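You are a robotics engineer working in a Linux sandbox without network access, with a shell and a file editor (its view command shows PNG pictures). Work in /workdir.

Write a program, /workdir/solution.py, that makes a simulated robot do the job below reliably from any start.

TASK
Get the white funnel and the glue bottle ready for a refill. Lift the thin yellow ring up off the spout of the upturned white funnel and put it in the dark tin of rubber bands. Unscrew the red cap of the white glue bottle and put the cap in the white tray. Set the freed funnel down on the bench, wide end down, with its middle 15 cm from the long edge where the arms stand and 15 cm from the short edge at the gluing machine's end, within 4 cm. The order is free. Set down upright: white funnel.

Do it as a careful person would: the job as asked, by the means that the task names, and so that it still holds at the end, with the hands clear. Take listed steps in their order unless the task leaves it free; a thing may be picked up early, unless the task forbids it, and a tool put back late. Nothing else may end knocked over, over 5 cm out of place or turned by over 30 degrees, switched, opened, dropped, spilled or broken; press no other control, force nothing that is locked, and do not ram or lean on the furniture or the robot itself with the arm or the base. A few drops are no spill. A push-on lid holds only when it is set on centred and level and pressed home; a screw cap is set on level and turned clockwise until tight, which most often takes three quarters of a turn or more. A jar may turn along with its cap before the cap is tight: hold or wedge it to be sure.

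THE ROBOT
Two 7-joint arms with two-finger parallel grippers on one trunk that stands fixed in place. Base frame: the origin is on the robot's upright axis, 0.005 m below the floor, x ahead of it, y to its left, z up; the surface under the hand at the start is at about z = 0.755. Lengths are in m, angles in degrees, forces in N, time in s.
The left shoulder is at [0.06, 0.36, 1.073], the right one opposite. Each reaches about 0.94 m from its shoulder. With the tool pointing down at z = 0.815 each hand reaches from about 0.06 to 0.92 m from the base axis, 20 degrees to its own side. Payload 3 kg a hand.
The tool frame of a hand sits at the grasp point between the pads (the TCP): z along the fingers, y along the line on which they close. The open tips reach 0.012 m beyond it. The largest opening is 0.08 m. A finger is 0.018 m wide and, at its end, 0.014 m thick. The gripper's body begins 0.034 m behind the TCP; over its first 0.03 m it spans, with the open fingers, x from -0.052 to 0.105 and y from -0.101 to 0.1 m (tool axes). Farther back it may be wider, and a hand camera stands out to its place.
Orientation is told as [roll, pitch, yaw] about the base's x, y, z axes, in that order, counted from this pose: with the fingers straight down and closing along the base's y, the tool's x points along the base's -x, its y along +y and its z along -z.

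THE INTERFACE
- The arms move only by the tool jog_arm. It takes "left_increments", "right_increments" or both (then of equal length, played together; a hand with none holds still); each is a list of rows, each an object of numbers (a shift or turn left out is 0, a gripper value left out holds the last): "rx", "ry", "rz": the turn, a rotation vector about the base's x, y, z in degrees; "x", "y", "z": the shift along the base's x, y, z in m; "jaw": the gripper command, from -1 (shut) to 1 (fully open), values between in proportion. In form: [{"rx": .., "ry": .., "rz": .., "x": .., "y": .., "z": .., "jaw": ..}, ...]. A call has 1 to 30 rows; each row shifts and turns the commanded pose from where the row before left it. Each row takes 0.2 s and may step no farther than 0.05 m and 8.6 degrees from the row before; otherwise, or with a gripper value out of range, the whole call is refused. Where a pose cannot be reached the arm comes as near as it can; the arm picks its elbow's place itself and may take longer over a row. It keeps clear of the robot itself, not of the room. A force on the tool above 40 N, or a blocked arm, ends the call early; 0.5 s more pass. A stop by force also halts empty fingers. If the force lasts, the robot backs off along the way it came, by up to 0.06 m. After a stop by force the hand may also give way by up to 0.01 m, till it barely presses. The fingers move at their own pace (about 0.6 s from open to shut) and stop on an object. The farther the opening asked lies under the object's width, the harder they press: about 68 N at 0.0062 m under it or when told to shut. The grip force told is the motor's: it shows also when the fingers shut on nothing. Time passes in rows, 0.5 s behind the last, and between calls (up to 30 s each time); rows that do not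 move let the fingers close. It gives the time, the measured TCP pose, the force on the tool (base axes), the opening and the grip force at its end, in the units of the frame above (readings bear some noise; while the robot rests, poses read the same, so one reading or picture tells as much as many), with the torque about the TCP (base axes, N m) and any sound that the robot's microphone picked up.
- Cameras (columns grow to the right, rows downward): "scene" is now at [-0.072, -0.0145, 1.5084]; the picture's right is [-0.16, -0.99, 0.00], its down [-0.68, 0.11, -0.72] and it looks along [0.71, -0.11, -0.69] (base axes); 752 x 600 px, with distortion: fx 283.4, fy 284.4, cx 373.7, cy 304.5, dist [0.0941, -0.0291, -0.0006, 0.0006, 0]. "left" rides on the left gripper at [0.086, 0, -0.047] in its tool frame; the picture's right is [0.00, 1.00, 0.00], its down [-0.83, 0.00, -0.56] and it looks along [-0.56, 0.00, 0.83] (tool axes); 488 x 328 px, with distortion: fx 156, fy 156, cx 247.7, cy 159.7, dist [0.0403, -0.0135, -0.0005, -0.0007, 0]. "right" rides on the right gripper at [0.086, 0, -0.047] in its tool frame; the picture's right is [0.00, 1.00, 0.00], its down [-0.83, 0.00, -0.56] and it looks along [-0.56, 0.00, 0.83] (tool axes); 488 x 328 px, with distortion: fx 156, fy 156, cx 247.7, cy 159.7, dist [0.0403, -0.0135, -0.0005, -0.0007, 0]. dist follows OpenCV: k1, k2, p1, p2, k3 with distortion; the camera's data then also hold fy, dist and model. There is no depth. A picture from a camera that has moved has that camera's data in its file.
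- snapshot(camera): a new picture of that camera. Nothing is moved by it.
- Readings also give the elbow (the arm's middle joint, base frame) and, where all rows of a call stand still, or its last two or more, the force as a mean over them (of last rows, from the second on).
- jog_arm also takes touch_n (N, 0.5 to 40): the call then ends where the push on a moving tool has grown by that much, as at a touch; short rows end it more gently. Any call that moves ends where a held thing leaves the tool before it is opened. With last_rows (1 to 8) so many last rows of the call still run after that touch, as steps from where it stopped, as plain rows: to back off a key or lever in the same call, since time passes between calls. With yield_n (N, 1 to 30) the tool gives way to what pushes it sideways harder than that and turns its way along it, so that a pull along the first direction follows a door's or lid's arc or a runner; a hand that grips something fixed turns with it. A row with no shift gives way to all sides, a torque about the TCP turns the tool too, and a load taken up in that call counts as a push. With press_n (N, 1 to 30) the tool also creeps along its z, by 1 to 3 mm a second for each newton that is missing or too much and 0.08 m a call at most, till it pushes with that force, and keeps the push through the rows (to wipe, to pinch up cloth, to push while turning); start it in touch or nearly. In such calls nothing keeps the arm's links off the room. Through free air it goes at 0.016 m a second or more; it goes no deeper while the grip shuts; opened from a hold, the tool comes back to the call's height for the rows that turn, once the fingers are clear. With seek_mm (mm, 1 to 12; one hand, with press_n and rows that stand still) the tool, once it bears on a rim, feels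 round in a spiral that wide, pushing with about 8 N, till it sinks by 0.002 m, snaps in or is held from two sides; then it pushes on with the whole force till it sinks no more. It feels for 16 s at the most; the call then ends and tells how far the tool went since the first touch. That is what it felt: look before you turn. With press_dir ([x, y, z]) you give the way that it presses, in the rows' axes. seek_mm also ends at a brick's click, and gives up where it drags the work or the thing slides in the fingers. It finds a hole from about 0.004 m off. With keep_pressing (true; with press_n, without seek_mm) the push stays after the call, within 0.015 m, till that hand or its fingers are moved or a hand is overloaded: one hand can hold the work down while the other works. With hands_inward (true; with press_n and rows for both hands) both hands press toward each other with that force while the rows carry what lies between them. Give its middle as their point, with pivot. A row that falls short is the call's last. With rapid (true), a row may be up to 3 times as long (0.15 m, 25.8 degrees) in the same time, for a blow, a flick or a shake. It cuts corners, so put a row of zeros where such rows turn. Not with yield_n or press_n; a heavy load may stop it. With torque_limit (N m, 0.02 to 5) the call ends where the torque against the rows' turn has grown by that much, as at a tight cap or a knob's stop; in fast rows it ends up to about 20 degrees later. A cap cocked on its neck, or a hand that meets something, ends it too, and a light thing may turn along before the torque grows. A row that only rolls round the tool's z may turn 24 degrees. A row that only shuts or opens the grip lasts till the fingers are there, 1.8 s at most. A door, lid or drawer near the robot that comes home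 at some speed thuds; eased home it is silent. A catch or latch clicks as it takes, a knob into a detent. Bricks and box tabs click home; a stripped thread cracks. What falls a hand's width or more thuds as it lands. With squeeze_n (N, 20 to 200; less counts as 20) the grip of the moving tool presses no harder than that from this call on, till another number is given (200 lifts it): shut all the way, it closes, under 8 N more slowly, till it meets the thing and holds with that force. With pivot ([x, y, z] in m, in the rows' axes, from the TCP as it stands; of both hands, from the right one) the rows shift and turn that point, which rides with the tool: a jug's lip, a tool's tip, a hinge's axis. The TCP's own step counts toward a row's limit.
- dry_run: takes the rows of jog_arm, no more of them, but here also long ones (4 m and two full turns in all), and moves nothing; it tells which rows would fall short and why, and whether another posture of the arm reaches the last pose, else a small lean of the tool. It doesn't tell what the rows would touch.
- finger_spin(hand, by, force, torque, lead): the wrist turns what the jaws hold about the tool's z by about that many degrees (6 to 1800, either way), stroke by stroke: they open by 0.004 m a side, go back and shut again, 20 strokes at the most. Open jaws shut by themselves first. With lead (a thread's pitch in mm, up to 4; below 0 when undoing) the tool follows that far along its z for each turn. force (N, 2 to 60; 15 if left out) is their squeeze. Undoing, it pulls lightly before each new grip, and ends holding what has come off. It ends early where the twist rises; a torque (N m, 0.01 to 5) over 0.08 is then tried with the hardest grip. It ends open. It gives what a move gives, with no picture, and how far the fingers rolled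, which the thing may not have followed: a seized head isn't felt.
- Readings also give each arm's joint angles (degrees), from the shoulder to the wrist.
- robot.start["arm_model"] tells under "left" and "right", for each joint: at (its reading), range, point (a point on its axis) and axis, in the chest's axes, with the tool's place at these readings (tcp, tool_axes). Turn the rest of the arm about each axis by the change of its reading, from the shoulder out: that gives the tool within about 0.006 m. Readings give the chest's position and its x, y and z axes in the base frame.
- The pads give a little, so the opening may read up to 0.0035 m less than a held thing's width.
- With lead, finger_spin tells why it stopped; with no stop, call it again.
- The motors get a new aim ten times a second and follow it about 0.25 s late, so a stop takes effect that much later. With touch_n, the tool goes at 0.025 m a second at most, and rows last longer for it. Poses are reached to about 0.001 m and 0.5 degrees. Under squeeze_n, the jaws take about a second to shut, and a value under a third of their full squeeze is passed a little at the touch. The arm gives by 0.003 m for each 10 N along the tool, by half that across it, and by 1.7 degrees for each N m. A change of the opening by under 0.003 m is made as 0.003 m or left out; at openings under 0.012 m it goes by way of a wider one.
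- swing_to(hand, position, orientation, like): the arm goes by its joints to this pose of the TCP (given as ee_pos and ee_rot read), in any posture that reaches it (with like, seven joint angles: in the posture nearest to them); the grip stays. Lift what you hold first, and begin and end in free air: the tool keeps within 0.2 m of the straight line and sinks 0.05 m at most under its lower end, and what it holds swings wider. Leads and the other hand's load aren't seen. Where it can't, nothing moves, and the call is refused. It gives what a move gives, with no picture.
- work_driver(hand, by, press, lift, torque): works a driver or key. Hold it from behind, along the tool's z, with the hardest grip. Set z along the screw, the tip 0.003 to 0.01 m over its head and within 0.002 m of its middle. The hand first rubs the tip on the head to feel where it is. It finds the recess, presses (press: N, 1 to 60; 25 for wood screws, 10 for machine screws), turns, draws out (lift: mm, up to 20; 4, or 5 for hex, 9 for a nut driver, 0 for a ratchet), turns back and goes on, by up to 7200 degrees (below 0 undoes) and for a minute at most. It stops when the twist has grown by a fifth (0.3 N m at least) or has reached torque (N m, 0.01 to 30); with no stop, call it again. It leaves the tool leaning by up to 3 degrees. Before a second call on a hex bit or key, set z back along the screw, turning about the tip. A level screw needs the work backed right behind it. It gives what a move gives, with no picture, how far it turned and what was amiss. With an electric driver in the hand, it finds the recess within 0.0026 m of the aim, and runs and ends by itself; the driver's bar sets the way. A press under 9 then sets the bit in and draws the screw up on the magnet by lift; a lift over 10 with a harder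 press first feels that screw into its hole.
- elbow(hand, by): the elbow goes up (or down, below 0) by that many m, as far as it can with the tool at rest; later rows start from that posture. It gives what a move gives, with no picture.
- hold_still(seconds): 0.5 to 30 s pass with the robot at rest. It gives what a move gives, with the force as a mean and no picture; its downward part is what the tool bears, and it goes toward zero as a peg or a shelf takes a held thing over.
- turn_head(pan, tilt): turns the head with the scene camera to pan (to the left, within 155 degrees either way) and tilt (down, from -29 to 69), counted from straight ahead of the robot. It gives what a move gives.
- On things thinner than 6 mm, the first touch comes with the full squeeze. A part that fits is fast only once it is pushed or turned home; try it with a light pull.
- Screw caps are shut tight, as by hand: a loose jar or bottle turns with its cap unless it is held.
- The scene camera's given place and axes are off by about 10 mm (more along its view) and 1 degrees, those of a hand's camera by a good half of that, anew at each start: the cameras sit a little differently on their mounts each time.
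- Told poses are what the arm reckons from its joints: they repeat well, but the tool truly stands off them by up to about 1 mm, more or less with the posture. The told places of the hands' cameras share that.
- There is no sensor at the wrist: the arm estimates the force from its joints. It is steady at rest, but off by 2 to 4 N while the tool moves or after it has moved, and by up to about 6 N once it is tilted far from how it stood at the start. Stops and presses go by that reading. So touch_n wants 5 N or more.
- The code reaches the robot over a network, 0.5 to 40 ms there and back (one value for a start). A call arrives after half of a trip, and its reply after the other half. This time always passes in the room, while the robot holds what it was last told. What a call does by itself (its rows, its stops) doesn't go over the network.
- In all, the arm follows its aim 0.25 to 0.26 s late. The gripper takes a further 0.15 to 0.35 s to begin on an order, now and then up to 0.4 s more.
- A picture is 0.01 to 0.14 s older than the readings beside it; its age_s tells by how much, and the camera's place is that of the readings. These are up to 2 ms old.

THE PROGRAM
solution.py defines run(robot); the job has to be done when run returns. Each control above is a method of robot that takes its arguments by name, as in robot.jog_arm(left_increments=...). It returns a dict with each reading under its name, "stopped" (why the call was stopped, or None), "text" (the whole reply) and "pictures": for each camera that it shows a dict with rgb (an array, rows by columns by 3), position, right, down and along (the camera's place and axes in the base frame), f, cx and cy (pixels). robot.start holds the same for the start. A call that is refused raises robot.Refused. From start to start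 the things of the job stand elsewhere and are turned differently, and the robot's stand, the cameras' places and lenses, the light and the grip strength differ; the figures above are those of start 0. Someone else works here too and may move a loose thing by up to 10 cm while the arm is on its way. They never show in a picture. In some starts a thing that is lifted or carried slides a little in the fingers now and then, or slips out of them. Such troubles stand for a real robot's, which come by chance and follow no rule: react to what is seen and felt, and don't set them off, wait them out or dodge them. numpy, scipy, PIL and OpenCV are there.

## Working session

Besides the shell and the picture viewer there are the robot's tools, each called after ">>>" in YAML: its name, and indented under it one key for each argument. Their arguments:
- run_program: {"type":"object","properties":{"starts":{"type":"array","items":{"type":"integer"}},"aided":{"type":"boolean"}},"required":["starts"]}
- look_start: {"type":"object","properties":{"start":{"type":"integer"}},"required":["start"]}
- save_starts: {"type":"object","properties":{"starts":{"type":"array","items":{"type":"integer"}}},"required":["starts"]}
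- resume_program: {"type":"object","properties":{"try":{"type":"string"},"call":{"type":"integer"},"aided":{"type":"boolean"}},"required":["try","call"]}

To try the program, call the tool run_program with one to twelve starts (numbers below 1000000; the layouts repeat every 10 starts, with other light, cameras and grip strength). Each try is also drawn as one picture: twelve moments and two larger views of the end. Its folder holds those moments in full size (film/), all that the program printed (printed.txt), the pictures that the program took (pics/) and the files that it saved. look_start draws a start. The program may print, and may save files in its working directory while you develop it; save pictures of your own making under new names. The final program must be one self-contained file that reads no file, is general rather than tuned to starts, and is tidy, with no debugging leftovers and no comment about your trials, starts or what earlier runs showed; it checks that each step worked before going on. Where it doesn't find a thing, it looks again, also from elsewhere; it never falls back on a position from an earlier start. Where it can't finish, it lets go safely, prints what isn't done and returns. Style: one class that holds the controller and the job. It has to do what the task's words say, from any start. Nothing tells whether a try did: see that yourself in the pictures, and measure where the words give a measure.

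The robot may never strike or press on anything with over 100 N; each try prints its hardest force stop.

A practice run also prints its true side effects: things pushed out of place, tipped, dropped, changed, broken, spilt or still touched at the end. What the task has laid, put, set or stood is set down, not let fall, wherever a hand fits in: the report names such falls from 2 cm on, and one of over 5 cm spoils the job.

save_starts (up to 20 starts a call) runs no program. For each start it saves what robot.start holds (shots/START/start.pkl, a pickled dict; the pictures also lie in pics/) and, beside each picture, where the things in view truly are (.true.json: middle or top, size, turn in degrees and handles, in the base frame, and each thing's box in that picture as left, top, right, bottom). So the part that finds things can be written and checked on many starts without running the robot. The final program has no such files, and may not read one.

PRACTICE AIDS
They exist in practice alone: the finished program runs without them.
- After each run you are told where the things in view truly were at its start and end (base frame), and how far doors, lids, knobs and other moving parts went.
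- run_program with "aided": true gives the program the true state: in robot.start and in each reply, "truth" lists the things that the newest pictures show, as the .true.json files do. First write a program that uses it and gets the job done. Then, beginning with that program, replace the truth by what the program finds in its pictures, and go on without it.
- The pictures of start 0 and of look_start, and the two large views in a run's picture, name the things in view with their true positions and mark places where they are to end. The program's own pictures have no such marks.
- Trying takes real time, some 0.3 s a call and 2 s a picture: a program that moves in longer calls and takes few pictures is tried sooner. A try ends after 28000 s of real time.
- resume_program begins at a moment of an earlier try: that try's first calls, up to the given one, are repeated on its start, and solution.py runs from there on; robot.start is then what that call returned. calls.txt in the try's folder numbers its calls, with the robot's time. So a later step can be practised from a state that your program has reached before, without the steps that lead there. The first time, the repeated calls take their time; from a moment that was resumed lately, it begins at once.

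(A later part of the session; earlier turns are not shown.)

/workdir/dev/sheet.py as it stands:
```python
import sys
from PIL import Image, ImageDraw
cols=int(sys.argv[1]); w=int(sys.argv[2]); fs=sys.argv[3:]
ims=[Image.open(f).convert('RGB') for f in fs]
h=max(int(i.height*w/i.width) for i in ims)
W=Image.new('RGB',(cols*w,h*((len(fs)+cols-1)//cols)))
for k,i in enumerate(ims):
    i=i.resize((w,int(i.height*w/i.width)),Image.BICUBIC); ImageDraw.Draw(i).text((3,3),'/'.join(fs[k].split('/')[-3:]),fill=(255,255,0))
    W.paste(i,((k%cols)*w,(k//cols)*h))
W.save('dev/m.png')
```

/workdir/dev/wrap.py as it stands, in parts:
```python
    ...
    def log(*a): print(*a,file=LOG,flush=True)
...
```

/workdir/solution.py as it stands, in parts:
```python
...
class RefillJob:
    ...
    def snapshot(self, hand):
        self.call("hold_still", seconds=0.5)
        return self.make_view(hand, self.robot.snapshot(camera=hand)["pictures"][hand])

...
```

```bash
cd /workdir/runs; cat > ../dev/lg.sh <<'EOF'
#!/bin/bash
# lg.sh run from to : compact log
sed -n "/$2/,/$3/p" /workdir/runs/$1/log.txt | grep -v -E '^   (match|fit)' | sed -E 's/ q \[[^]]*\]//; s/like \[[^]]*\]//; s/, / /g; s/jog_a //; s/(TRUTH )(yellow pull |white |red bottle |glue |rubber band )/\1/; s/^ +//' | cut -c1-${4:-130}
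EOF
chmod +x ../dev/lg.sh; ../dev/lg.sh 010_start17 '> hold_bottle' '> find'
```

```text
> hold_bottle []
> plan_side_hold 0.1s {'hand': 'right' 'shift': [0.0 0.0 0.0] 'price': 0.08 'total': 0.08}
#103 134s r [0.4614 -0.3012 1.0804] F [-2.0 -2.2 0.4] g 0.0801 0.1   
#104 136s swing r [0.4259 -0.3941 1.0813] F [-2.5 -3.6 2.1] g 0.0801 0.1   
#105 137s r [0.4258 -0.3937 1.0812] F [-2.5 -3.6 2.0] g 0.0801 0.0   
#108 139s r [0.425 -0.3939 0.9764] F [-3.5 -3.9 2.0] g 0.0801 0.0   
#111 142s r [0.4254 -0.3939 0.8912] F [-1.9 -2.7 3.3] g 0.0801 0.1   
#114 144s r [0.4248 -0.3939 0.811] F [-2.5 -3.3 2.9] g 0.0801 0.0   
#117 146s r [0.4283 -0.3524 0.8106] F [-1.0 -4.8 2.4] g 0.0801 0.1   
#120 150s r [0.429 -0.3092 0.8109] F [-1.5 -4.3 2.4] g 0.0801 0.1   
#121 152s r [0.429 -0.3092 0.8109] F [-1.9 -3.6 3.1] g 0.0616 40.4   
> unscrew []
> plan_cap_grip 0.0s {'hand': 'left' 'total': 0.0}
#123 156s swing l [0.4269 -0.3054 0.9812] F [1.1 1.7 0.0] g 0.051 0.1   
#124 157s l [0.4273 -0.3051 0.9815] F [1.0 1.6 0.1] g 0.051 0.1   
#127 161s l [0.4291 -0.307 0.9389] F [1.0 2.4 -0.1] g 0.051 0.1   
#130 164s l [0.4293 -0.3078 0.9086] F [0.6 1.4 -1.3] g 0.051 0.0   
TRUTH bottle [0.429 -0.311 0.825] 125.0 1
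TRUTH cap [0.43 -0.311 0.912] 95.0 1
#131 188s finge l [0.4296 -0.3103 0.917] F [2.3 1.2 -1.1] g 0.0342 39.2  -330.0 STOP it has come off its thread and is still held
#132 190s l [0.4296 -0.3103 0.917] F [2.3 1.2 -1.2] g 0.0344 28.0   
TRUTH cap [0.429 -0.31 0.93] 95.0 1
#134 192s l [0.4294 -0.3102 0.9353] F [0.2 0.3 -1.6] g 0.0344 27.6   
TRUTH cap [0.429 -0.31 0.959] 95.0 1
#135 193s l [0.4291 -0.3102 0.9643] F [0.5 1.3 -0.3] g 0.0344 27.5   
> deliver ['tray']
> plan_delivery 0.0s {'price': 0.0 'end': [0.68 -0.01 0.76] 'total': 0.56}
TRUTH cap [0.553 -0.158 0.96] 95.0 1
#136 196s l [0.5526 -0.1583 0.9644] F [0.0 2.5 0.5] g 0.0344 28.1   
TRUTH cap [0.675 -0.007 0.853] 95.0 1
#137 198s l [0.675 -0.0068 0.8582] F [-0.2 1.1 -0.2] g 0.0344 28.1   
TRUTH cap [0.675 -0.003 0.782] 95.0 1
#140 201s l [0.6746 -0.003 0.787] F [0.2 1.9 0.3] g 0.0344 28.4   
TRUTH cap [0.676 -0.003 0.753] 95.0 1
#141 204s l [0.675 -0.0028 0.7574] F [1.9 1.1 1.0] g 0.0344 28.5   STOP stopped in row 10 (left hand): the force on the tool chang
TRUTH cap [0.68 -0.007 0.752] 93.0 0
#142 205s l [0.675 -0.0028 0.7574] F [2.1 0.9 0.9] g 0.0484 0.2   
#143 206s l [0.6745 -0.0031 0.7968] F [1.5 1.2 -0.6] g 0.0484 0.1   
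#144 208s l [0.6745 -0.0023 0.9015] F [0.1 3.0 -1.1] g 0.0484 0.0   
> let_go []
#145 209s l [0.6746 -0.0031 0.9819] F [1.4 0.8 -0.5] g 0.0484 0.0   
#146 211s swing l [0.4591 0.4704 1.1013] F [-0.4 2.0 0.1] g 0.0484 0.0   
> leave_bottle []
TRUTH bottle [0.422 -0.311 0.825] 125.0 1
#147 213s r [0.4296 -0.3096 0.8113] F [-3.1 -3.9 2.9] g 0.0795 0.0   
TRUTH bottle [0.42 -0.396 0.825] 125.0 0
#148 214s r [0.4273 -0.3942 0.8112] F [-2.6 -1.7 2.6] g 0.0795 0.1   
TRUTH bottle [0.419 -0.396 1.094] 125.0 1
#149 217s r [0.4269 -0.3943 1.0808] F [-2.8 -3.8 0.2] g 0.0798 0.5   
> find ['cap' 'bottle']
```

```bash
cd /workdir/runs; ../dev/lg.sh 010_start21 '> leave_bottle' '> find' | head -12; ../dev/lg.sh 010_start20 '> leave_bottle' '> find' | head -12;  for s in 24 28 22 26; do ../dev/lg.sh 010_start$s '> leave_bottle' '> find' | head -4; done; ls 010_start17/film; ls 010_start17/pics | tail -12 | grep png
```

```text
> leave_bottle []
TRUTH bottle [0.401 -0.226 0.833] -71.0 0
#147 213s r [0.4076 -0.2235 0.8228] F [0.7 0.6 2.3] g 0.0792 0.1   
TRUTH bottle [0.419 -0.309 0.833] -71.0 0
#148 215s r [0.4259 -0.3064 0.8229] F [2.3 2.7 0.8] g 0.0794 0.1   
TRUTH bottle [0.419 -0.309 1.102] -71.0 1
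#149 217s r [0.426 -0.3059 1.0915] F [1.3 2.3 -2.8] g 0.0794 0.0   
> find ['cap' 'bottle']
> leave_bottle []
#184 279s r [0.5452 -0.0857 0.8122] F [-0.9 3.7 1.0] g 0.0799 0.0   
#185 280s r [0.5739 -0.1664 0.8135] F [0.4 1.7 -0.2] g 0.0799 0.0   
#186 282s r [0.5736 -0.1669 1.0829] F [0.0 2.8 1.2] g 0.0799 0.0   
> find ['cap' 'bottle']
> leave_bottle []
#228 386s r [0.5455 -0.0861 0.8107] F [-0.8 3.5 -0.3] g 0.0799 0.0   
#229 388s r [0.5753 -0.166 0.8122] F [1.0 3.4 1.6] g 0.0799 0.1   
#230 390s r [0.5748 -0.1658 1.0817] F [0.5 3.5 1.6] g 0.0799 0.0   
> find ['cap' 'bottle']
> leave_bottle []
TRUTH bottle [0.556 -0.085 0.827] 105.0 1
> leave_bottle []
#130 183s r [0.5622 -0.2112 0.8266] F [-1.4 0.7 -1.9] g 0.08 0.1   
#131 185s r [0.5282 -0.2897 0.8278] F [-1.6 2.1 -2.0] g 0.08 0.1   
#132 187s r [0.5282 -0.2896 1.0966] F [-0.9 1.6 -1.9] g 0.08 0.1   
> leave_bottle []
#129 186s l [0.4559 -0.31 0.8145] F [0.2 -1.1 -5.9] g 0.0802 0.1   
#130 188s l [0.4396 -0.2276 0.8158] F [-2.0 -2.5 -4.8] g 0.0802 0.1   
#131 190s l [0.4407 -0.2266 1.0829] F [-2.2 -2.0 -7.1] g 0.0802 0.1   
> leave_bottle []
#152 225s l [0.6012 -0.3156 0.8312] F [-0.2 6.9 -1.3] g 0.08 0.0   
#153 226s l [0.5217 -0.2835 0.8333] F [1.1 6.3 1.3] g 0.08 0.1   
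#154 228s l [0.522 -0.2839 1.0994] F [0.0 3.6 0.4] g 0.08 0.1   
> leave_bottle []
#145 204s r [0.5328 -0.0433 0.8206] F [-0.1 -3.0 -1.5] g 0.0799 0.1   
#146 206s r [0.5241 -0.1276 0.8219] F [-2.7 -4.2 -1.0] g 0.0799 0.1   
#147 208s r [0.5238 -0.1275 1.0903] F [-2.0 -2.6 -2.9] g 0.0799 0.0   
00_0s.png
01_18s.png
02_41s.png
03_59s.png
04_70s.png
05_88s.png
06_99s.png
07_121s.png
08_136s.png
09_161s.png
10_199s.png
11_231s.png
148_left.png
152_left.png
164_left.png
180_left.png
183_left.png
186_left.png
```

View /workdir/runs/010_start20/film.png

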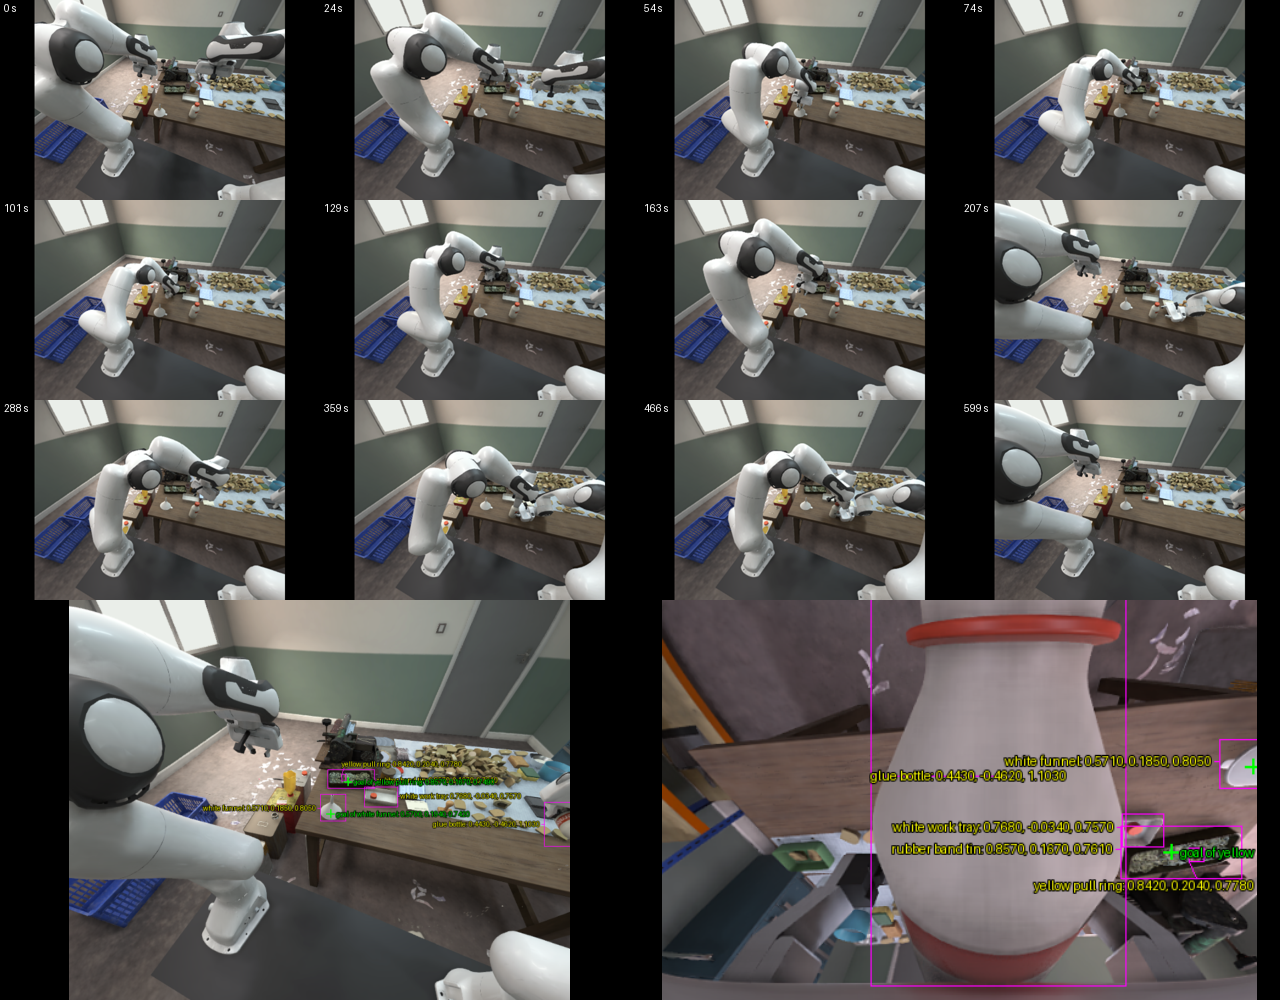

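```bash
cd /workdir; cat > dev/x_common.py <<'EOF'
import numpy as np
def tr(robot,h,tag,name='glue bottle'):
    x=robot.snapshot(camera=h); o=[o for o in x['truth'] if o['name']==name]
    print(tag,x[h+'_ee_pos'],'g',x[h+'_finger_gap'],x[h+'_grasp_force'],'F',x[h+'_wrist_force'],o and (o[0]['centre'],o[0]['yaw'],o[0]['tilt'])); return x
def jog(robot,h,rows,**k): return robot.jog_arm(**{h+'_increments':rows},**k)
EOF
cat dev/x_common.py - > solution.py <<'EOF'
def run(robot):
    h='right'; x=tr(robot,h,'start'); print([o.get('size') for o in x['truth'] if o['name']=='glue bottle'])
    jog(robot,h,[{'jaw':0.7},{}],squeeze_n=20); tr(robot,h,'68')
    jog(robot,h,[{'jaw':1},{}]); tr(robot,h,'80')
    robot.hold_still(seconds=5); tr(robot,h,'wait')
EOF
```

```text
(no output)
```

>>> resume_program:
  try: "010_start17"
  call: 130
  aided: true

```text
start 17: the program crashed; ended at 165 s after 1 calls; force stops 0; side effects: glue bottle is still touched; picture: runs/011_start17/film.png
truly, at the start (base frame, m): yellow pull ring middle [0.397, -0.031, 0.814], turned 4.0 degrees; rubber band tin middle [0.753, 0.192, 0.759], turned 111.0 degrees; glue bottle middle [0.427, -0.307, 0.824], turned 127.0 degrees; white work tray middle [0.673, -0.008, 0.755], turned 96.0 degrees; white funnel middle [0.407, -0.03, 0.803], turned 4.0 degrees; bench back strip top [0.512, -0.332, 0.74], turned 96.0 degrees; red bottle cap middle [0.427, -0.307, 0.904], turned 127.0 degrees; rubber stamp middle [0.687, -0.323, 0.781], turned 96.0 degrees; tangle of rubber bands middle [0.695, 0.261, 0.76], turned 111.0 degrees; tangle of rubber bands middle [0.726, 0.18, 0.76], turned 111.0 degrees; small shoe heel middle [0.701, -0.469, 0.75], turned -58.0 degrees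; large shoe heel middle [0.76, -0.394, 0.753], turned 7.0 degrees; large shoe heel middle [0.693, -0.525, 0.748], turned 99.0 degrees; tangle of rubber bands middle [0.756, 0.102, 0.76], turned 111.0 degrees; glued block of batch cards middle [0.677, -0.199, 0.745], turned 98.0 degrees; batch card middle [0.68, -0.193, 0.749], turned 105.0 degrees
truly, at the end (base frame, m): yellow pull ring middle [0.779, 0.15, 0.777], turned 18.0 degrees; rubber band tin middle [0.753, 0.192, 0.759], turned 111.0 degrees; glue bottle middle [0.429, -0.307, 0.825], turned 128.0 degrees; white work tray middle [0.673, -0.008, 0.755], turned 96.0 degrees; white funnel middle [0.483, 0.221, 0.803], turned 12.0 degrees; bench back strip top [0.512, -0.332, 0.74], turned 96.0 degrees; red bottle cap middle [0.429, -0.307, 0.904], turned 128.0 degrees; rubber stamp middle [0.687, -0.323, 0.781], turned 96.0 degrees; glued block of batch cards middle [0.677, -0.199, 0.745], turned 98.0 degrees; batch card middle [0.68, -0.193, 0.749], turned 105.0 degrees; small shoe heel middle [0.701, -0.469, 0.75], turned -58.0 degrees; large shoe heel middle [0.693, -0.525, 0.748], turned 99.0 degrees; large shoe heel middle [0.76, -0.394, 0.753], turned 7.0 degrees; medium shoe heel middle [0.716, -0.584, 0.751], turned 117.0 degrees; medium shoe heel middle [0.793, -0.49, 0.751], turned -165.0 degrees; medium shoe heel middle [0.758, -0.553, 0.751], turned -65.0 degrees
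Traceback (most recent call last):
  File "solution.py", line 7, in run
    h='right'; x=tr(robot,h,'start'); print([o.get('size') for o in x['truth'] if o['name']=='glue bottle'])
                 ~~^^^^^^^^^^^^^^^^^
  File "solution.py", line 4, in tr
    print(tag,x[h+'_ee_pos'],'g',x[h+'_finger_gap'],x[h+'_grasp_force'],'F',x[h+'_wrist_force'],o and (o[0]['centre'],o[0]['yaw'],o[0]['tilt'])); return x
              ~^^^^^^^^^^^^^
KeyError: 'right_ee_pos'
```

>>> resume_program:
  try: "010_start17"
  call: 146
  aided: true

```text
start 17: the program crashed; ended at 211 s after 1 calls; force stops 0; side effects: glue bottle is still touched; picture: runs/012_start17/film.png
truly, at the start (base frame, m): yellow pull ring middle [0.397, -0.031, 0.814], turned 4.0 degrees; rubber band tin middle [0.753, 0.192, 0.759], turned 111.0 degrees; glue bottle middle [0.427, -0.307, 0.824], turned 127.0 degrees; white work tray middle [0.673, -0.008, 0.755], turned 96.0 degrees; white funnel middle [0.407, -0.03, 0.803], turned 4.0 degrees; bench back strip top [0.512, -0.332, 0.74], turned 96.0 degrees; red bottle cap middle [0.427, -0.307, 0.904], turned 127.0 degrees; rubber stamp middle [0.687, -0.323, 0.781], turned 96.0 degrees; tangle of rubber bands middle [0.695, 0.261, 0.76], turned 111.0 degrees; tangle of rubber bands middle [0.726, 0.18, 0.76], turned 111.0 degrees; small shoe heel middle [0.701, -0.469, 0.75], turned -58.0 degrees; large shoe heel middle [0.76, -0.394, 0.753], turned 7.0 degrees; large shoe heel middle [0.693, -0.525, 0.748], turned 99.0 degrees; tangle of rubber bands middle [0.756, 0.102, 0.76], turned 111.0 degrees; glued block of batch cards middle [0.677, -0.199, 0.745], turned 98.0 degrees; batch card middle [0.68, -0.193,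 0.749], turned 105.0 degrees
truly, at the end (base frame, m): yellow pull ring middle [0.779, 0.15, 0.777], turned 18.0 degrees; rubber band tin middle [0.753, 0.192, 0.759], turned 111.0 degrees; glue bottle middle [0.429, -0.311, 0.825], turned 125.0 degrees; white work tray middle [0.674, -0.008, 0.755], turned 96.0 degrees; white funnel middle [0.483, 0.221, 0.803], turned 12.0 degrees; bench back strip top [0.512, -0.332, 0.74], turned 96.0 degrees; rubber stamp middle [0.687, -0.323, 0.781], turned 96.0 degrees; glued block of batch cards middle [0.677, -0.199, 0.745], turned 98.0 degrees; batch card middle [0.68, -0.193, 0.749], turned 105.0 degrees; small shoe heel middle [0.701, -0.469, 0.75], turned -58.0 degrees; large shoe heel middle [0.693, -0.525, 0.748], turned 99.0 degrees; large shoe heel middle [0.76, -0.394, 0.753], turned 7.0 degrees; red bottle cap middle [0.68, -0.007, 0.752], turned 93.0 degrees; medium shoe heel middle [0.716, -0.584, 0.751], turned 117.0 degrees; medium shoe heel middle [0.793, -0.49, 0.751], turned -165.0 degrees; medium shoe heel middle [0.758, -0.553, 0.751], turned -65.0 degrees
Traceback (most recent call last):
  File "solution.py", line 7, in run
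    h='right'; x=tr(robot,h,'start'); print([o.get('size') for o in x['truth'] if o['name']=='glue bottle'])
                 ~~^^^^^^^^^^^^^^^^^
  File "solution.py", line 4, in tr
    print(tag,x[h+'_ee_pos'],'g',x[h+'_finger_gap'],x[h+'_grasp_force'],'F',x[h+'_wrist_force'],o and (o[0]['centre'],o[0]['yaw'],o[0]['tilt'])); return x
              ~^^^^^^^^^^^^^
KeyError: 'right_ee_pos'
```

```bash
cd /workdir; sed -i "s/x=robot.snapshot(camera=h); o=\[o for o in x\['truth'\] if o\['name'\]==name\]/x=robot.hold_still(seconds=.5); x['truth']=robot.snapshot(camera=h)['truth']; o=[o for o in x['truth'] if o['name']==name]/" dev/x_common.py solution.py; head -4 solution.py
```

```text
import numpy as np
def tr(robot,h,tag,name='glue bottle'):
    x=robot.hold_still(seconds=.5); x['truth']=robot.snapshot(camera=h)['truth']; o=[o for o in x['truth'] if o['name']==name]
    print(tag,x[h+'_ee_pos'],'g',x[h+'_finger_gap'],x[h+'_grasp_force'],'F',x[h+'_wrist_force'],o and (o[0]['centre'],o[0]['yaw'],o[0]['tilt'])); return x
```

>>> resume_program:
  try: "010_start17"
  call: 130
  aided: true

```text
start 17: the program ran to its end; ended at 177 s after 11 calls; force stops 0; side effects: none; picture: runs/013_start17/film.png
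truly, at the start (base frame, m): yellow pull ring middle [0.397, -0.031, 0.814], turned 4.0 degrees; rubber band tin middle [0.753, 0.192, 0.759], turned 111.0 degrees; glue bottle middle [0.427, -0.307, 0.824], turned 127.0 degrees; white work tray middle [0.673, -0.008, 0.755], turned 96.0 degrees; white funnel middle [0.407, -0.03, 0.803], turned 4.0 degrees; bench back strip top [0.512, -0.332, 0.74], turned 96.0 degrees; red bottle cap middle [0.427, -0.307, 0.904], turned 127.0 degrees; rubber stamp middle [0.687, -0.323, 0.781], turned 96.0 degrees; tangle of rubber bands middle [0.695, 0.261, 0.76], turned 111.0 degrees; tangle of rubber bands middle [0.726, 0.18, 0.76], turned 111.0 degrees; small shoe heel middle [0.701, -0.469, 0.75], turned -58.0 degrees; large shoe heel middle [0.76, -0.394, 0.753], turned 7.0 degrees; large shoe heel middle [0.693, -0.525, 0.748], turned 99.0 degrees; tangle of rubber bands middle [0.756, 0.102, 0.76], turned 111.0 degrees; glued block of batch cards middle [0.677, -0.199, 0.745], turned 98.0 degrees; batch card middle [0.68, -0.193, 0.749], turned 105.0 degrees
truly, at the end (base frame, m): yellow pull ring middle [0.779, 0.15, 0.777], turned 18.0 degrees; rubber band tin middle [0.753, 0.192, 0.759], turned 111.0 degrees; glue bottle middle [0.429, -0.307, 0.824], turned 128.0 degrees; white work tray middle [0.673, -0.008, 0.755], turned 96.0 degrees; white funnel middle [0.483, 0.221, 0.803], turned 12.0 degrees; bench back strip top [0.512, -0.332, 0.74], turned 96.0 degrees; red bottle cap middle [0.429, -0.307, 0.904], turned 128.0 degrees; rubber stamp middle [0.687, -0.323, 0.781], turned 96.0 degrees; glued block of batch cards middle [0.677, -0.199, 0.745], turned 98.0 degrees; batch card middle [0.68, -0.193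, 0.749], turned 105.0 degrees; small shoe heel middle [0.701, -0.469, 0.75], turned -58.0 degrees; large shoe heel middle [0.693, -0.525, 0.748], turned 99.0 degrees; large shoe heel middle [0.76, -0.394, 0.753], turned 7.0 degrees; medium shoe heel middle [0.716, -0.584, 0.751], turned 117.0 degrees; medium shoe heel middle [0.793, -0.49, 0.751], turned -165.0 degrees; medium shoe heel middle [0.758, -0.553, 0.751], turned -65.0 degrees
start [0.4291, -0.3089, 0.811] g 0.0616 39.9 F [-2.3, -4.5, 2.6] ([0.429, -0.307, 0.825], 128.0, 0)
[[0.066, 0.066, 0.168]]
68 [0.4291, -0.3089, 0.811] g 0.0678 0.0 F [-2.3, -3.7, 2.5] ([0.429, -0.307, 0.824], 128.0, 0)
80 [0.4291, -0.3089, 0.811] g 0.0798 0.1 F [-2.4, -3.8, 2.5] ([0.429, -0.307, 0.824], 128.0, 0)
wait [0.4291, -0.3089, 0.811] g 0.0798 0.0 F [-2.3, -3.7, 2.5] ([0.429, -0.307, 0.824], 128.0, 0)
```

>>> resume_program:
  try: "010_start17"
  call: 146
  aided: true

```text
start 17: the program ran to its end; ended at 224 s after 11 calls; force stops 0; side effects: glue bottle is still touched; picture: runs/014_start17/film.png
truly, at the start (base frame, m): yellow pull ring middle [0.397, -0.031, 0.814], turned 4.0 degrees; rubber band tin middle [0.753, 0.192, 0.759], turned 111.0 degrees; glue bottle middle [0.427, -0.307, 0.824], turned 127.0 degrees; white work tray middle [0.673, -0.008, 0.755], turned 96.0 degrees; white funnel middle [0.407, -0.03, 0.803], turned 4.0 degrees; bench back strip top [0.512, -0.332, 0.74], turned 96.0 degrees; red bottle cap middle [0.427, -0.307, 0.904], turned 127.0 degrees; rubber stamp middle [0.687, -0.323, 0.781], turned 96.0 degrees; tangle of rubber bands middle [0.695, 0.261, 0.76], turned 111.0 degrees; tangle of rubber bands middle [0.726, 0.18, 0.76], turned 111.0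 degrees; small shoe heel middle [0.701, -0.469, 0.75], turned -58.0 degrees; large shoe heel middle [0.76, -0.394, 0.753], turned 7.0 degrees; large shoe heel middle [0.693, -0.525, 0.748], turned 99.0 degrees; tangle of rubber bands middle [0.756, 0.102, 0.76], turned 111.0 degrees; glued block of batch cards middle [0.677, -0.199, 0.745], turned 98.0 degrees; batch card middle [0.68, -0.193, 0.749], turned 105.0 degrees
truly, at the end (base frame, m): yellow pull ring middle [0.779, 0.15, 0.777], turned 18.0 degrees; rubber band tin middle [0.753, 0.192, 0.759], turned 111.0 degrees; glue bottle middle [0.421, -0.307, 0.825], turned 132.0 degrees; white work tray middle [0.674, -0.008, 0.755], turned 96.0 degrees; white funnel middle [0.483, 0.221, 0.803], turned 12.0 degrees; rubber stamp middle [0.687, -0.323, 0.781], turned 96.0 degrees; glued block of batch cards middle [0.677, -0.199, 0.745], turned 98.0 degrees; batch card middle [0.68, -0.193, 0.749], turned 105.0 degrees; small shoe heel middle [0.701, -0.469, 0.75], turned -58.0 degrees; large shoe heel middle [0.693, -0.525, 0.748], turned 99.0 degrees; large shoe heel middle [0.76, -0.394, 0.753], turned 7.0 degrees; red bottle cap middle [0.68, -0.007, 0.752], turned 93.0 degrees; medium shoe heel middle [0.716, -0.584, 0.751], turned 117.0 degrees; medium shoe heel middle [0.793, -0.49, 0.751], turned -165.0 degrees; medium shoe heel middle [0.758, -0.553, 0.751], turned -65.0 degrees; tally sheet middle [0.813, -0.166, 0.755], its own corners [[0.906, -0.227, 0.754], [0.901, -0.099, 0.755], [0.721, -0.106, 0.755], [0.726, -0.234, 0.754]], 100% lying open
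start [0.4296, -0.3094, 0.8113] g 0.0647 41.7 F [-2.9, -4.1, 3.4] ([0.429, -0.311, 0.825], 125.0, 1)
[[0.066, 0.066, 0.168]]
68 [0.4296, -0.3097, 0.8112] g 0.0683 2.1 F [-3.0, -3.5, 3.0] ([0.428, -0.312, 0.825], 125.0, 0)
80 [0.4296, -0.3098, 0.8112] g 0.0801 0.0 F [-3.0, -4.0, 3.1] ([0.422, -0.312, 0.825], 125.0, 0)
wait [0.4296, -0.3098, 0.8111] g 0.0801 0.0 F [-2.9, -3.8, 3.0] ([0.421, -0.307, 0.825], 132.0, 0)
```

```bash
cd /workdir; python3 dev/sheet.py 3 488 $(ls runs/013_start17/pics/*right.png | tail -1) $(ls runs/014_start17/pics/*right.png | grep -v 000_ | sed -n '1p;3p'); cat dev/x_common.py - > solution.py <<'EOF'
def run(robot):
    h='right'
    def op(): jog(robot,h,[{'jaw':1},{}],squeeze_n=20)
    def cl(): jog(robot,h,[{'jaw':-1},{}],squeeze_n=20)
    op(); tr(robot,h,'open')
    cl(); tr(robot,h,'shut'); op(); tr(robot,h,'open')
    jog(robot,h,[{'z':-.002}]*5); tr(robot,h,'down')
    cl(); tr(robot,h,'shut'); op(); tr(robot,h,'open')
    jog(robot,h,[{'z':-.001,'rx':1.5}]*5); tr(robot,h,'tilt')
    jog(robot,h,[{'z':-.001,'rx':-1.5}]*5); tr(robot,h,'back')
    cl(); tr(robot,h,'shut'); op(); tr(robot,h,'open')
EOF
```

```text
(no output)
```

View /workdir/dev/m.png

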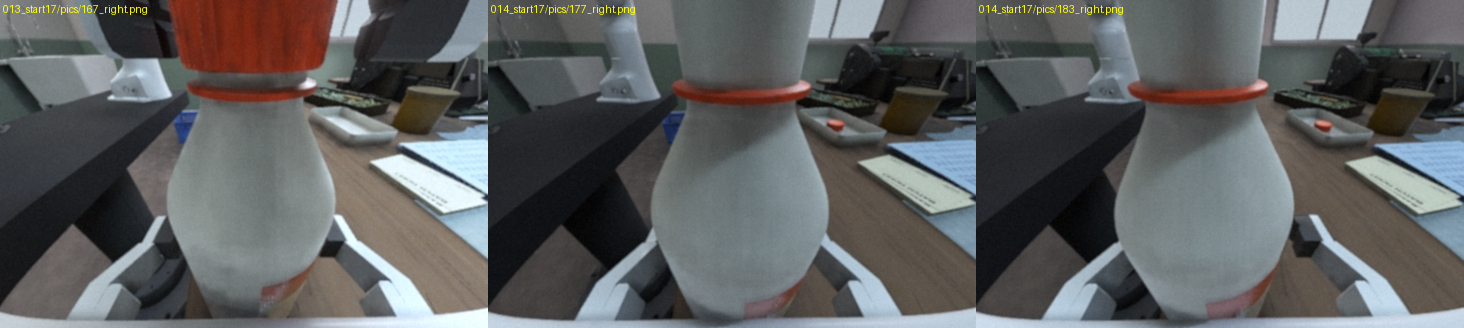

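>>> resume_program:
  try: "010_start17"
  call: 146
  aided: true

```text
start 17: the program ran to its end; ended at 240 s after 30 calls; force stops 1, the hardest at 41 N; side effects: none; picture: runs/015_start17/film.png
truly, at the start (base frame, m): yellow pull ring middle [0.397, -0.031, 0.814], turned 4.0 degrees; rubber band tin middle [0.753, 0.192, 0.759], turned 111.0 degrees; glue bottle middle [0.427, -0.307, 0.824], turned 127.0 degrees; white work tray middle [0.673, -0.008, 0.755], turned 96.0 degrees; white funnel middle [0.407, -0.03, 0.803], turned 4.0 degrees; bench back strip top [0.512, -0.332, 0.74], turned 96.0 degrees; red bottle cap middle [0.427, -0.307, 0.904], turned 127.0 degrees; rubber stamp middle [0.687, -0.323, 0.781], turned 96.0 degrees; tangle of rubber bands middle [0.695, 0.261, 0.76], turned 111.0 degrees; tangle of rubber bands middle [0.726, 0.18, 0.76], turned 111.0 degrees; small shoe heel middle [0.701, -0.469, 0.75], turned -58.0 degrees; large shoe heel middle [0.76, -0.394, 0.753], turned 7.0 degrees; large shoe heel middle [0.693, -0.525, 0.748], turned 99.0 degrees; tangle of rubber bands middle [0.756, 0.102, 0.76], turned 111.0 degrees; glued block of batch cards middle [0.677, -0.199, 0.745], turned 98.0 degrees; batch card middle [0.68, -0.193, 0.749], turned 105.0 degrees
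truly, at the end (base frame, m): yellow pull ring middle [0.779, 0.15, 0.777], turned 18.0 degrees; rubber band tin middle [0.753, 0.192, 0.759], turned 111.0 degrees; glue bottle middle [0.431, -0.309, 0.824], turned 131.0 degrees; white work tray middle [0.674, -0.008, 0.755], turned 96.0 degrees; white funnel middle [0.483, 0.221, 0.803], turned 12.0 degrees; bench back strip top [0.512, -0.332, 0.74], turned 96.0 degrees; rubber stamp middle [0.687, -0.323, 0.781], turned 96.0 degrees; glued block of batch cards middle [0.677, -0.199, 0.745], turned 98.0 degrees; batch card middle [0.68, -0.193, 0.749], turned 105.0 degrees; small shoe heel middle [0.701, -0.469, 0.75], turned -58.0 degrees; large shoe heel middle [0.693, -0.525, 0.748], turned 99.0 degrees; large shoe heel middle [0.76, -0.394, 0.753], turned 7.0 degrees; red bottle cap middle [0.68, -0.007, 0.752], turned 93.0 degrees; medium shoe heel middle [0.716, -0.584, 0.751], turned 117.0 degrees; medium shoe heel middle [0.793, -0.49, 0.751], turned -165.0 degrees; medium shoe heel middle [0.758, -0.553, 0.751], turned -65.0 degrees
open [0.4296, -0.3095, 0.8112] g 0.0795 0.0 F [-3.1, -3.8, 2.7] ([0.422, -0.311, 0.825], 125.0, 1)
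shut [0.4296, -0.3096, 0.8113] g 0.065 21.1 F [-3.9, -4.5, 2.9] ([0.429, -0.312, 0.825], 125.0, 0)
open [0.4296, -0.3098, 0.8111] g 0.0798 0.0 F [-3.7, -4.9, 2.8] ([0.422, -0.312, 0.825], 125.0, 0)
down [0.4293, -0.3083, 0.8111] g 0.0801 0.9 F [-4.6, -4.3, 5.9] ([0.422, -0.309, 0.825], 127.0, 0)
shut [0.4299, -0.3093, 0.811] g 0.0644 15.2 F [-2.6, -5.6, 1.8] ([0.43, -0.309, 0.825], 128.0, 0)
open [0.4298, -0.3093, 0.8109] g 0.0801 0.1 F [-3.5, -5.2, 1.8] ([0.422, -0.311, 0.824], 126.0, 0)
tilt [0.431, -0.3096, 0.8077] g 0.0801 0.1 F [-2.4, -3.3, 2.1] ([0.424, -0.309, 0.824], 127.0, 0)
back [0.4313, -0.3103, 0.8024] g 0.0801 0.0 F [-2.9, -3.2, 1.9] ([0.424, -0.309, 0.824], 128.0, 0)
shut [0.4311, -0.3103, 0.8023] g 0.0627 15.6 F [-2.5, -3.6, 2.4] ([0.431, -0.309, 0.824], 131.0, 0)
open [0.4311, -0.3103, 0.8023] g 0.0795 0.0 F [-2.5, -3.5, 2.1] ([0.431, -0.309, 0.824], 131.0, 0)
```

```bash
cd /workdir; cat dev/x_common.py - > solution.py <<'EOF'
from scipy.spatial.transform import Rotation as Ro
D=np.diag([-1.,1,-1])
def run(robot):
    h='right'; f=open('log.txt','w')
    def op(): return jog(robot,h,[{'jaw':1},{}],squeeze_n=20)
    def cl(n=20): return jog(robot,h,[{'jaw':-1},{},{},{}],squeeze_n=n)
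    def bot(): return [o for o in robot.snapshot(camera=h)['truth'] if o['name']=='glue bottle'][0]
    def pose(x): return np.array(x[h+'_ee_pos']),Ro.from_euler('xyz',x[h+'_ee_rot'],degrees=True).as_matrix()@D
    def go(x,p,R,n=5):
        p0,R0=pose(x); w=np.r_[p-p0,Ro.from_matrix(R@R0.T).as_rotvec(degrees=True)]/n
        return jog(robot,h,[dict(zip(('x','y','z','rx','ry','rz'),w.tolist()))]*n)
    aim=lambda hd,l:Ro.from_euler('yz',[l,hd+180],degrees=True).as_matrix()@D
    x=op(); x=jog(robot,'left',[{'z':.03}]*5); o=bot()
    for lean,z in ((89,.825),(96,.83)):
        for hd in range(70,106,3):
            R=aim(hd,lean); x=go(x,np.r_[o['centre'][:2],z]-.002*R[:,2],R)
            g=cl(50)[h+'_finger_gap']; x=op(); o=bot(); p,R=pose(x); d=(o['centre']-p)@R*1e3
            msg='%d rel %.0f gap %.4f side %.0f depth %.0f'%(lean,o['yaw']-hd,g,d[1],d[2])
            if abs(d[1])>4:
                for t in (4,-4,7,-7):
                    x=go(x,p,aim(hd,lean+t)); F=x[h+'_wrist_force']; x=go(x,p,aim(hd,lean)); g=cl()[h+'_finger_gap']; x=op(); o=bot(); d=(o['centre']-p)@R*1e3
                    msg+=' | t%d Fz %.0f gap %.4f side %.0f'%(t,F[2],g,d[1])
                    if abs(d[1])<4: break
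            print(msg,file=f,flush=True)
EOF
```

```text
(no output)
```

>>> resume_program:
  try: "010_start17"
  call: 130
  aided: true

```text
start 17: the program ran to its end; ended at 291 s after 99 calls; force stops 0; side effects: none; picture: runs/016_start17/film.png
truly, at the start (base frame, m): yellow pull ring middle [0.397, -0.031, 0.814], turned 4.0 degrees; rubber band tin middle [0.753, 0.192, 0.759], turned 111.0 degrees; glue bottle middle [0.427, -0.307, 0.824], turned 127.0 degrees; white work tray middle [0.673, -0.008, 0.755], turned 96.0 degrees; white funnel middle [0.407, -0.03, 0.803], turned 4.0 degrees; bench back strip top [0.512, -0.332, 0.74], turned 96.0 degrees; red bottle cap middle [0.427, -0.307, 0.904], turned 127.0 degrees; rubber stamp middle [0.687, -0.323, 0.781], turned 96.0 degrees; tangle of rubber bands middle [0.695, 0.261, 0.76], turned 111.0 degrees; tangle of rubber bands middle [0.726, 0.18, 0.76], turned 111.0 degrees; small shoe heel middle [0.701, -0.469, 0.75], turned -58.0 degrees; large shoe heel middle [0.76, -0.394, 0.753], turned 7.0 degrees; large shoe heel middle [0.693, -0.525, 0.748], turned 99.0 degrees; tangle of rubber bands middle [0.756, 0.102, 0.76], turned 111.0 degrees; glued block of batch cards middle [0.677, -0.199, 0.745], turned 98.0 degrees; batch card middle [0.68, -0.193, 0.749], turned 105.0 degrees
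truly, at the end (base frame, m): yellow pull ring middle [0.779, 0.15, 0.777], turned 18.0 degrees; rubber band tin middle [0.753, 0.192, 0.759], turned 111.0 degrees; glue bottle middle [0.428, -0.308, 0.824], turned 127.0 degrees; white work tray middle [0.673, -0.008, 0.755], turned 96.0 degrees; white funnel middle [0.483, 0.221, 0.803], turned 12.0 degrees; bench back strip top [0.512, -0.332, 0.74], turned 96.0 degrees; red bottle cap middle [0.428, -0.308, 0.904], turned 127.0 degrees; rubber stamp middle [0.687, -0.323, 0.781], turned 96.0 degrees; glued block of batch cards middle [0.677, -0.199, 0.745], turned 98.0 degrees; batch card middle [0.68, -0.193, 0.749], turned 105.0 degrees; small shoe heel middle [0.701, -0.469, 0.75], turned -58.0 degrees; large shoe heel middle [0.693, -0.525, 0.748], turned 99.0 degrees; large shoe heel middle [0.76, -0.394, 0.753], turned 7.0 degrees; medium shoe heel middle [0.716, -0.584, 0.751], turned 117.0 degrees; medium shoe heel middle [0.793, -0.49, 0.751], turned -165.0 degrees; medium shoe heel middle [0.758, -0.553, 0.751], turned -65.0 degrees
```

```bash
cat /workdir/runs/016_start17/log.txt
```

```text
89 rel 58 gap 0.0627 side -0 depth 3
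89 rel 54 gap 0.0624 side 0 depth 2
89 rel 51 gap 0.0619 side 1 depth 2
89 rel 48 gap 0.0613 side -0 depth 2
89 rel 45 gap 0.0608 side 1 depth 2
89 rel 42 gap 0.0613 side -0 depth 2
89 rel 39 gap 0.0616 side -0 depth 2
89 rel 36 gap 0.0622 side 0 depth 2
89 rel 33 gap 0.0624 side -1 depth 2
89 rel 30 gap 0.0627 side 0 depth 1
89 rel 27 gap 0.0624 side 0 depth 3
89 rel 24 gap 0.0622 side -0 depth 2
96 rel 57 gap 0.0627 side 0 depth 1
96 rel 54 gap 0.0624 side 0 depth 2
96 rel 51 gap 0.0619 side -0 depth 2
96 rel 48 gap 0.0613 side -0 depth 2
96 rel 45 gap 0.0608 side -0 depth 0
96 rel 42 gap 0.0613 side -0 depth 1
96 rel 39 gap 0.0619 side 0 depth 1
96 rel 36 gap 0.0624 side 0 depth 1
96 rel 33 gap 0.0627 side -0 depth 1
96 rel 30 gap 0.0627 side 0 depth 2
96 rel 27 gap 0.0624 side -0 depth 2
96 rel 24 gap 0.0622 side -0 depth 1
```

```bash
cd /workdir; grep -B1 -A2 '> leave_bottle' runs/010_start20/log.txt | tail -4 | cut -c1-60; python3 - <<'EOF'
s=open('solution.py').read()
s=s[:s.index("    x=op(); x=jog")]+'''    x=robot.hold_still(seconds=.5); print('gap',x[h+'_finger_gap'])
    x=op(); p,R=pose(x); rel=lambda:(((o:=bot())['centre']-p)@R*1e3).round()[1:].tolist()+[o['tilt']]
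    print(rel())
    for t in (-3,3,-5,5,-7,7,-9,9):
        x=go(x,p,R@Ro.from_euler('y',t,degrees=True).as_matrix()); F=x[h+'_wrist_force']; r1=rel(); x=go(x,p,R); g=cl()[h+'_finger_gap']; x=op(); r=rel()
        print(t,F,r1,g,r)
        if abs(r[0])<4: break
'''
open('solution.py','w').write(s)
EOF
```

```text
 #280 579s swing l [0.4597, 0.4699, 1.1013] F [-2.1, -1.0, 0
> leave_bottle []
      TRUTH glue bottle [0.556, -0.085, 0.827] 105.0 1
 #281 581s jog_a r [0.548, -0.0861, 0.8094] F [0.1, 3.2, -2.
```

>>> resume_program:
  try: "010_start17"
  call: 146
  aided: true

```text
start 17: the program ran to its end; ended at 243 s after 27 calls; force stops 0; side effects: none; picture: runs/017_start17/film.png
truly, at the start (base frame, m): yellow pull ring middle [0.397, -0.031, 0.814], turned 4.0 degrees; rubber band tin middle [0.753, 0.192, 0.759], turned 111.0 degrees; glue bottle middle [0.427, -0.307, 0.824], turned 127.0 degrees; white work tray middle [0.673, -0.008, 0.755], turned 96.0 degrees; white funnel middle [0.407, -0.03, 0.803], turned 4.0 degrees; bench back strip top [0.512, -0.332, 0.74], turned 96.0 degrees; red bottle cap middle [0.427, -0.307, 0.904], turned 127.0 degrees; rubber stamp middle [0.687, -0.323, 0.781], turned 96.0 degrees; tangle of rubber bands middle [0.695, 0.261, 0.76], turned 111.0 degrees; tangle of rubber bands middle [0.726, 0.18, 0.76], turned 111.0 degrees; small shoe heel middle [0.701, -0.469, 0.75], turned -58.0 degrees; large shoe heel middle [0.76, -0.394, 0.753], turned 7.0 degrees; large shoe heel middle [0.693, -0.525, 0.748], turned 99.0 degrees; tangle of rubber bands middle [0.756, 0.102, 0.76], turned 111.0 degrees; glued block of batch cards middle [0.677, -0.199, 0.745], turned 98.0 degrees;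 batch card middle [0.68, -0.193, 0.749], turned 105.0 degrees
truly, at the end (base frame, m): yellow pull ring middle [0.779, 0.15, 0.777], turned 18.0 degrees; rubber band tin middle [0.753, 0.192, 0.759], turned 111.0 degrees; glue bottle middle [0.429, -0.307, 0.824], turned 133.0 degrees; white work tray middle [0.674, -0.008, 0.755], turned 96.0 degrees; white funnel middle [0.483, 0.221, 0.803], turned 12.0 degrees; rubber stamp middle [0.687, -0.323, 0.781], turned 96.0 degrees; glued block of batch cards middle [0.677, -0.199, 0.745], turned 98.0 degrees; batch card middle [0.68, -0.193, 0.749], turned 105.0 degrees; small shoe heel middle [0.701, -0.469, 0.75], turned -58.0 degrees; large shoe heel middle [0.693, -0.525, 0.748], turned 99.0 degrees; large shoe heel middle [0.76, -0.394, 0.753], turned 7.0 degrees; red bottle cap middle [0.68, -0.007, 0.752], turned 93.0 degrees; medium shoe heel middle [0.716, -0.584, 0.751], turned 117.0 degrees; medium shoe heel middle [0.793, -0.49, 0.751], turned -165.0 degrees; tally sheet middle [0.813, -0.166, 0.755], its own corners [[0.906, -0.227, 0.754], [0.901, -0.099, 0.755], [0.721, -0.106, 0.755], [0.726, -0.234, 0.754]], 100% lying open; medium shoe heel middle [0.758, -0.553, 0.751], turned -65.0 degrees
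gap 0.0647
[-8.0, -2.0, 1]
-3 [-2.7, -2.1, 5.7] [-8.0, -1.0, 3] 0.0647 [-8.0, -2.0, 1]
3 [-2.4, -5.6, 10.4] [-8.0, -3.0, 2] 0.065 [-9.0, 2.0, 1]
-5 [-2.4, -3.4, 2.7] [-9.0, 3.0, 5] 0.0644 [-9.0, 2.0, 0]
5 [-2.8, -3.2, 3.0] [-8.0, 2.0, 0] 0.0622 [-1.0, 2.0, 0]
```

>>> resume_program:
  try: "010_start21"
  call: 146
  aided: true

```text
start 21: the program ran to its end; ended at 236 s after 21 calls; force stops 0; side effects: none; picture: runs/018_start21/film.png
truly, at the start (base frame, m): yellow pull ring middle [0.561, -0.052, 0.822], turned -173.0 degrees; rubber band tin middle [0.822, -0.006, 0.768], turned 98.0 degrees; glue bottle middle [0.406, -0.22, 0.833], turned -68.0 degrees; white work tray middle [0.699, -0.184, 0.764], turned 83.0 degrees; white funnel middle [0.551, -0.054, 0.811], turned -173.0 degrees; bench back strip top [0.47, -0.464, 0.749], turned 83.0 degrees; red bottle cap middle [0.406, -0.22, 0.912], turned -68.0 degrees; tangle of rubber bands middle [0.78, 0.074, 0.768], turned 98.0 degrees; tangle of rubber bands middle [0.84, 0.082, 0.768], turned 98.0 degrees; tangle of rubber bands middle [0.792, -0.012, 0.768], turned 98.0 degrees; tangle of rubber bands middle [0.852, -0.002, 0.768], turned 98.0 degrees; batch card middle [0.665, -0.366, 0.758], turned 92.0 degrees; glued block of batch cards middle [0.66, -0.37, 0.754], turned 85.0 degrees; tangle of rubber bands middle [0.804, -0.095, 0.768], turned 98.0 degrees; rubber stamp middle [0.642, -0.494, 0.789], turned 83.0 degrees; tangle of rubber bands middle [0.863, -0.086, 0.768], turned 98.0 degrees
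truly, at the end (base frame, m): yellow pull ring middle [0.831, -0.048, 0.786], turned -83.0 degrees; rubber band tin middle [0.822, -0.006, 0.768], turned 98.0 degrees; glue bottle middle [0.408, -0.224, 0.833], turned -68.0 degrees; white work tray middle [0.699, -0.184, 0.764], turned 83.0 degrees; white funnel middle [0.549, 0.08, 0.811], turned -174.0 degrees; glued block of batch cards middle [0.66, -0.37, 0.754], turned 85.0 degrees; batch card middle [0.665, -0.366, 0.758], turned 92.0 degrees; red bottle cap middle [0.705, -0.139, 0.761], turned -64.0 degrees; tangle of rubber bands middle [0.804, -0.095, 0.768], turned 98.0 degrees; tally sheet middle [0.8, -0.369, 0.763], its own corners [[0.877, -0.448, 0.762], [0.901, -0.323, 0.763], [0.724, -0.289, 0.763], [0.7, -0.415, 0.762]], 100% lying open; tally book middle [0.816, -0.372, 0.757], turned 79.0 degrees; glue pot lid middle [0.85, -0.225, 0.832], turned 83.0 degrees; tangle of rubber bands middle [0.792, -0.012, 0.768], turned 98.0 degrees; yellow glue pot middle [0.85, -0.225, 0.791], turned 83.0 degrees
gap 0.0645
[-7.0, -2.0, 0]
-3 [-0.7, 4.6, 4.7] [-7.0, 0.0, 3] 0.0649 [-8.0, -3.0, 1]
3 [0.3, 2.0, 7.7] [-6.0, -1.0, 2] 0.0645 [-8.0, -1.0, 0]
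-5 [-0.6, 1.5, 0.1] [-7.0, -1.0, 0] 0.0627 [0.0, -0.0, 0]
```

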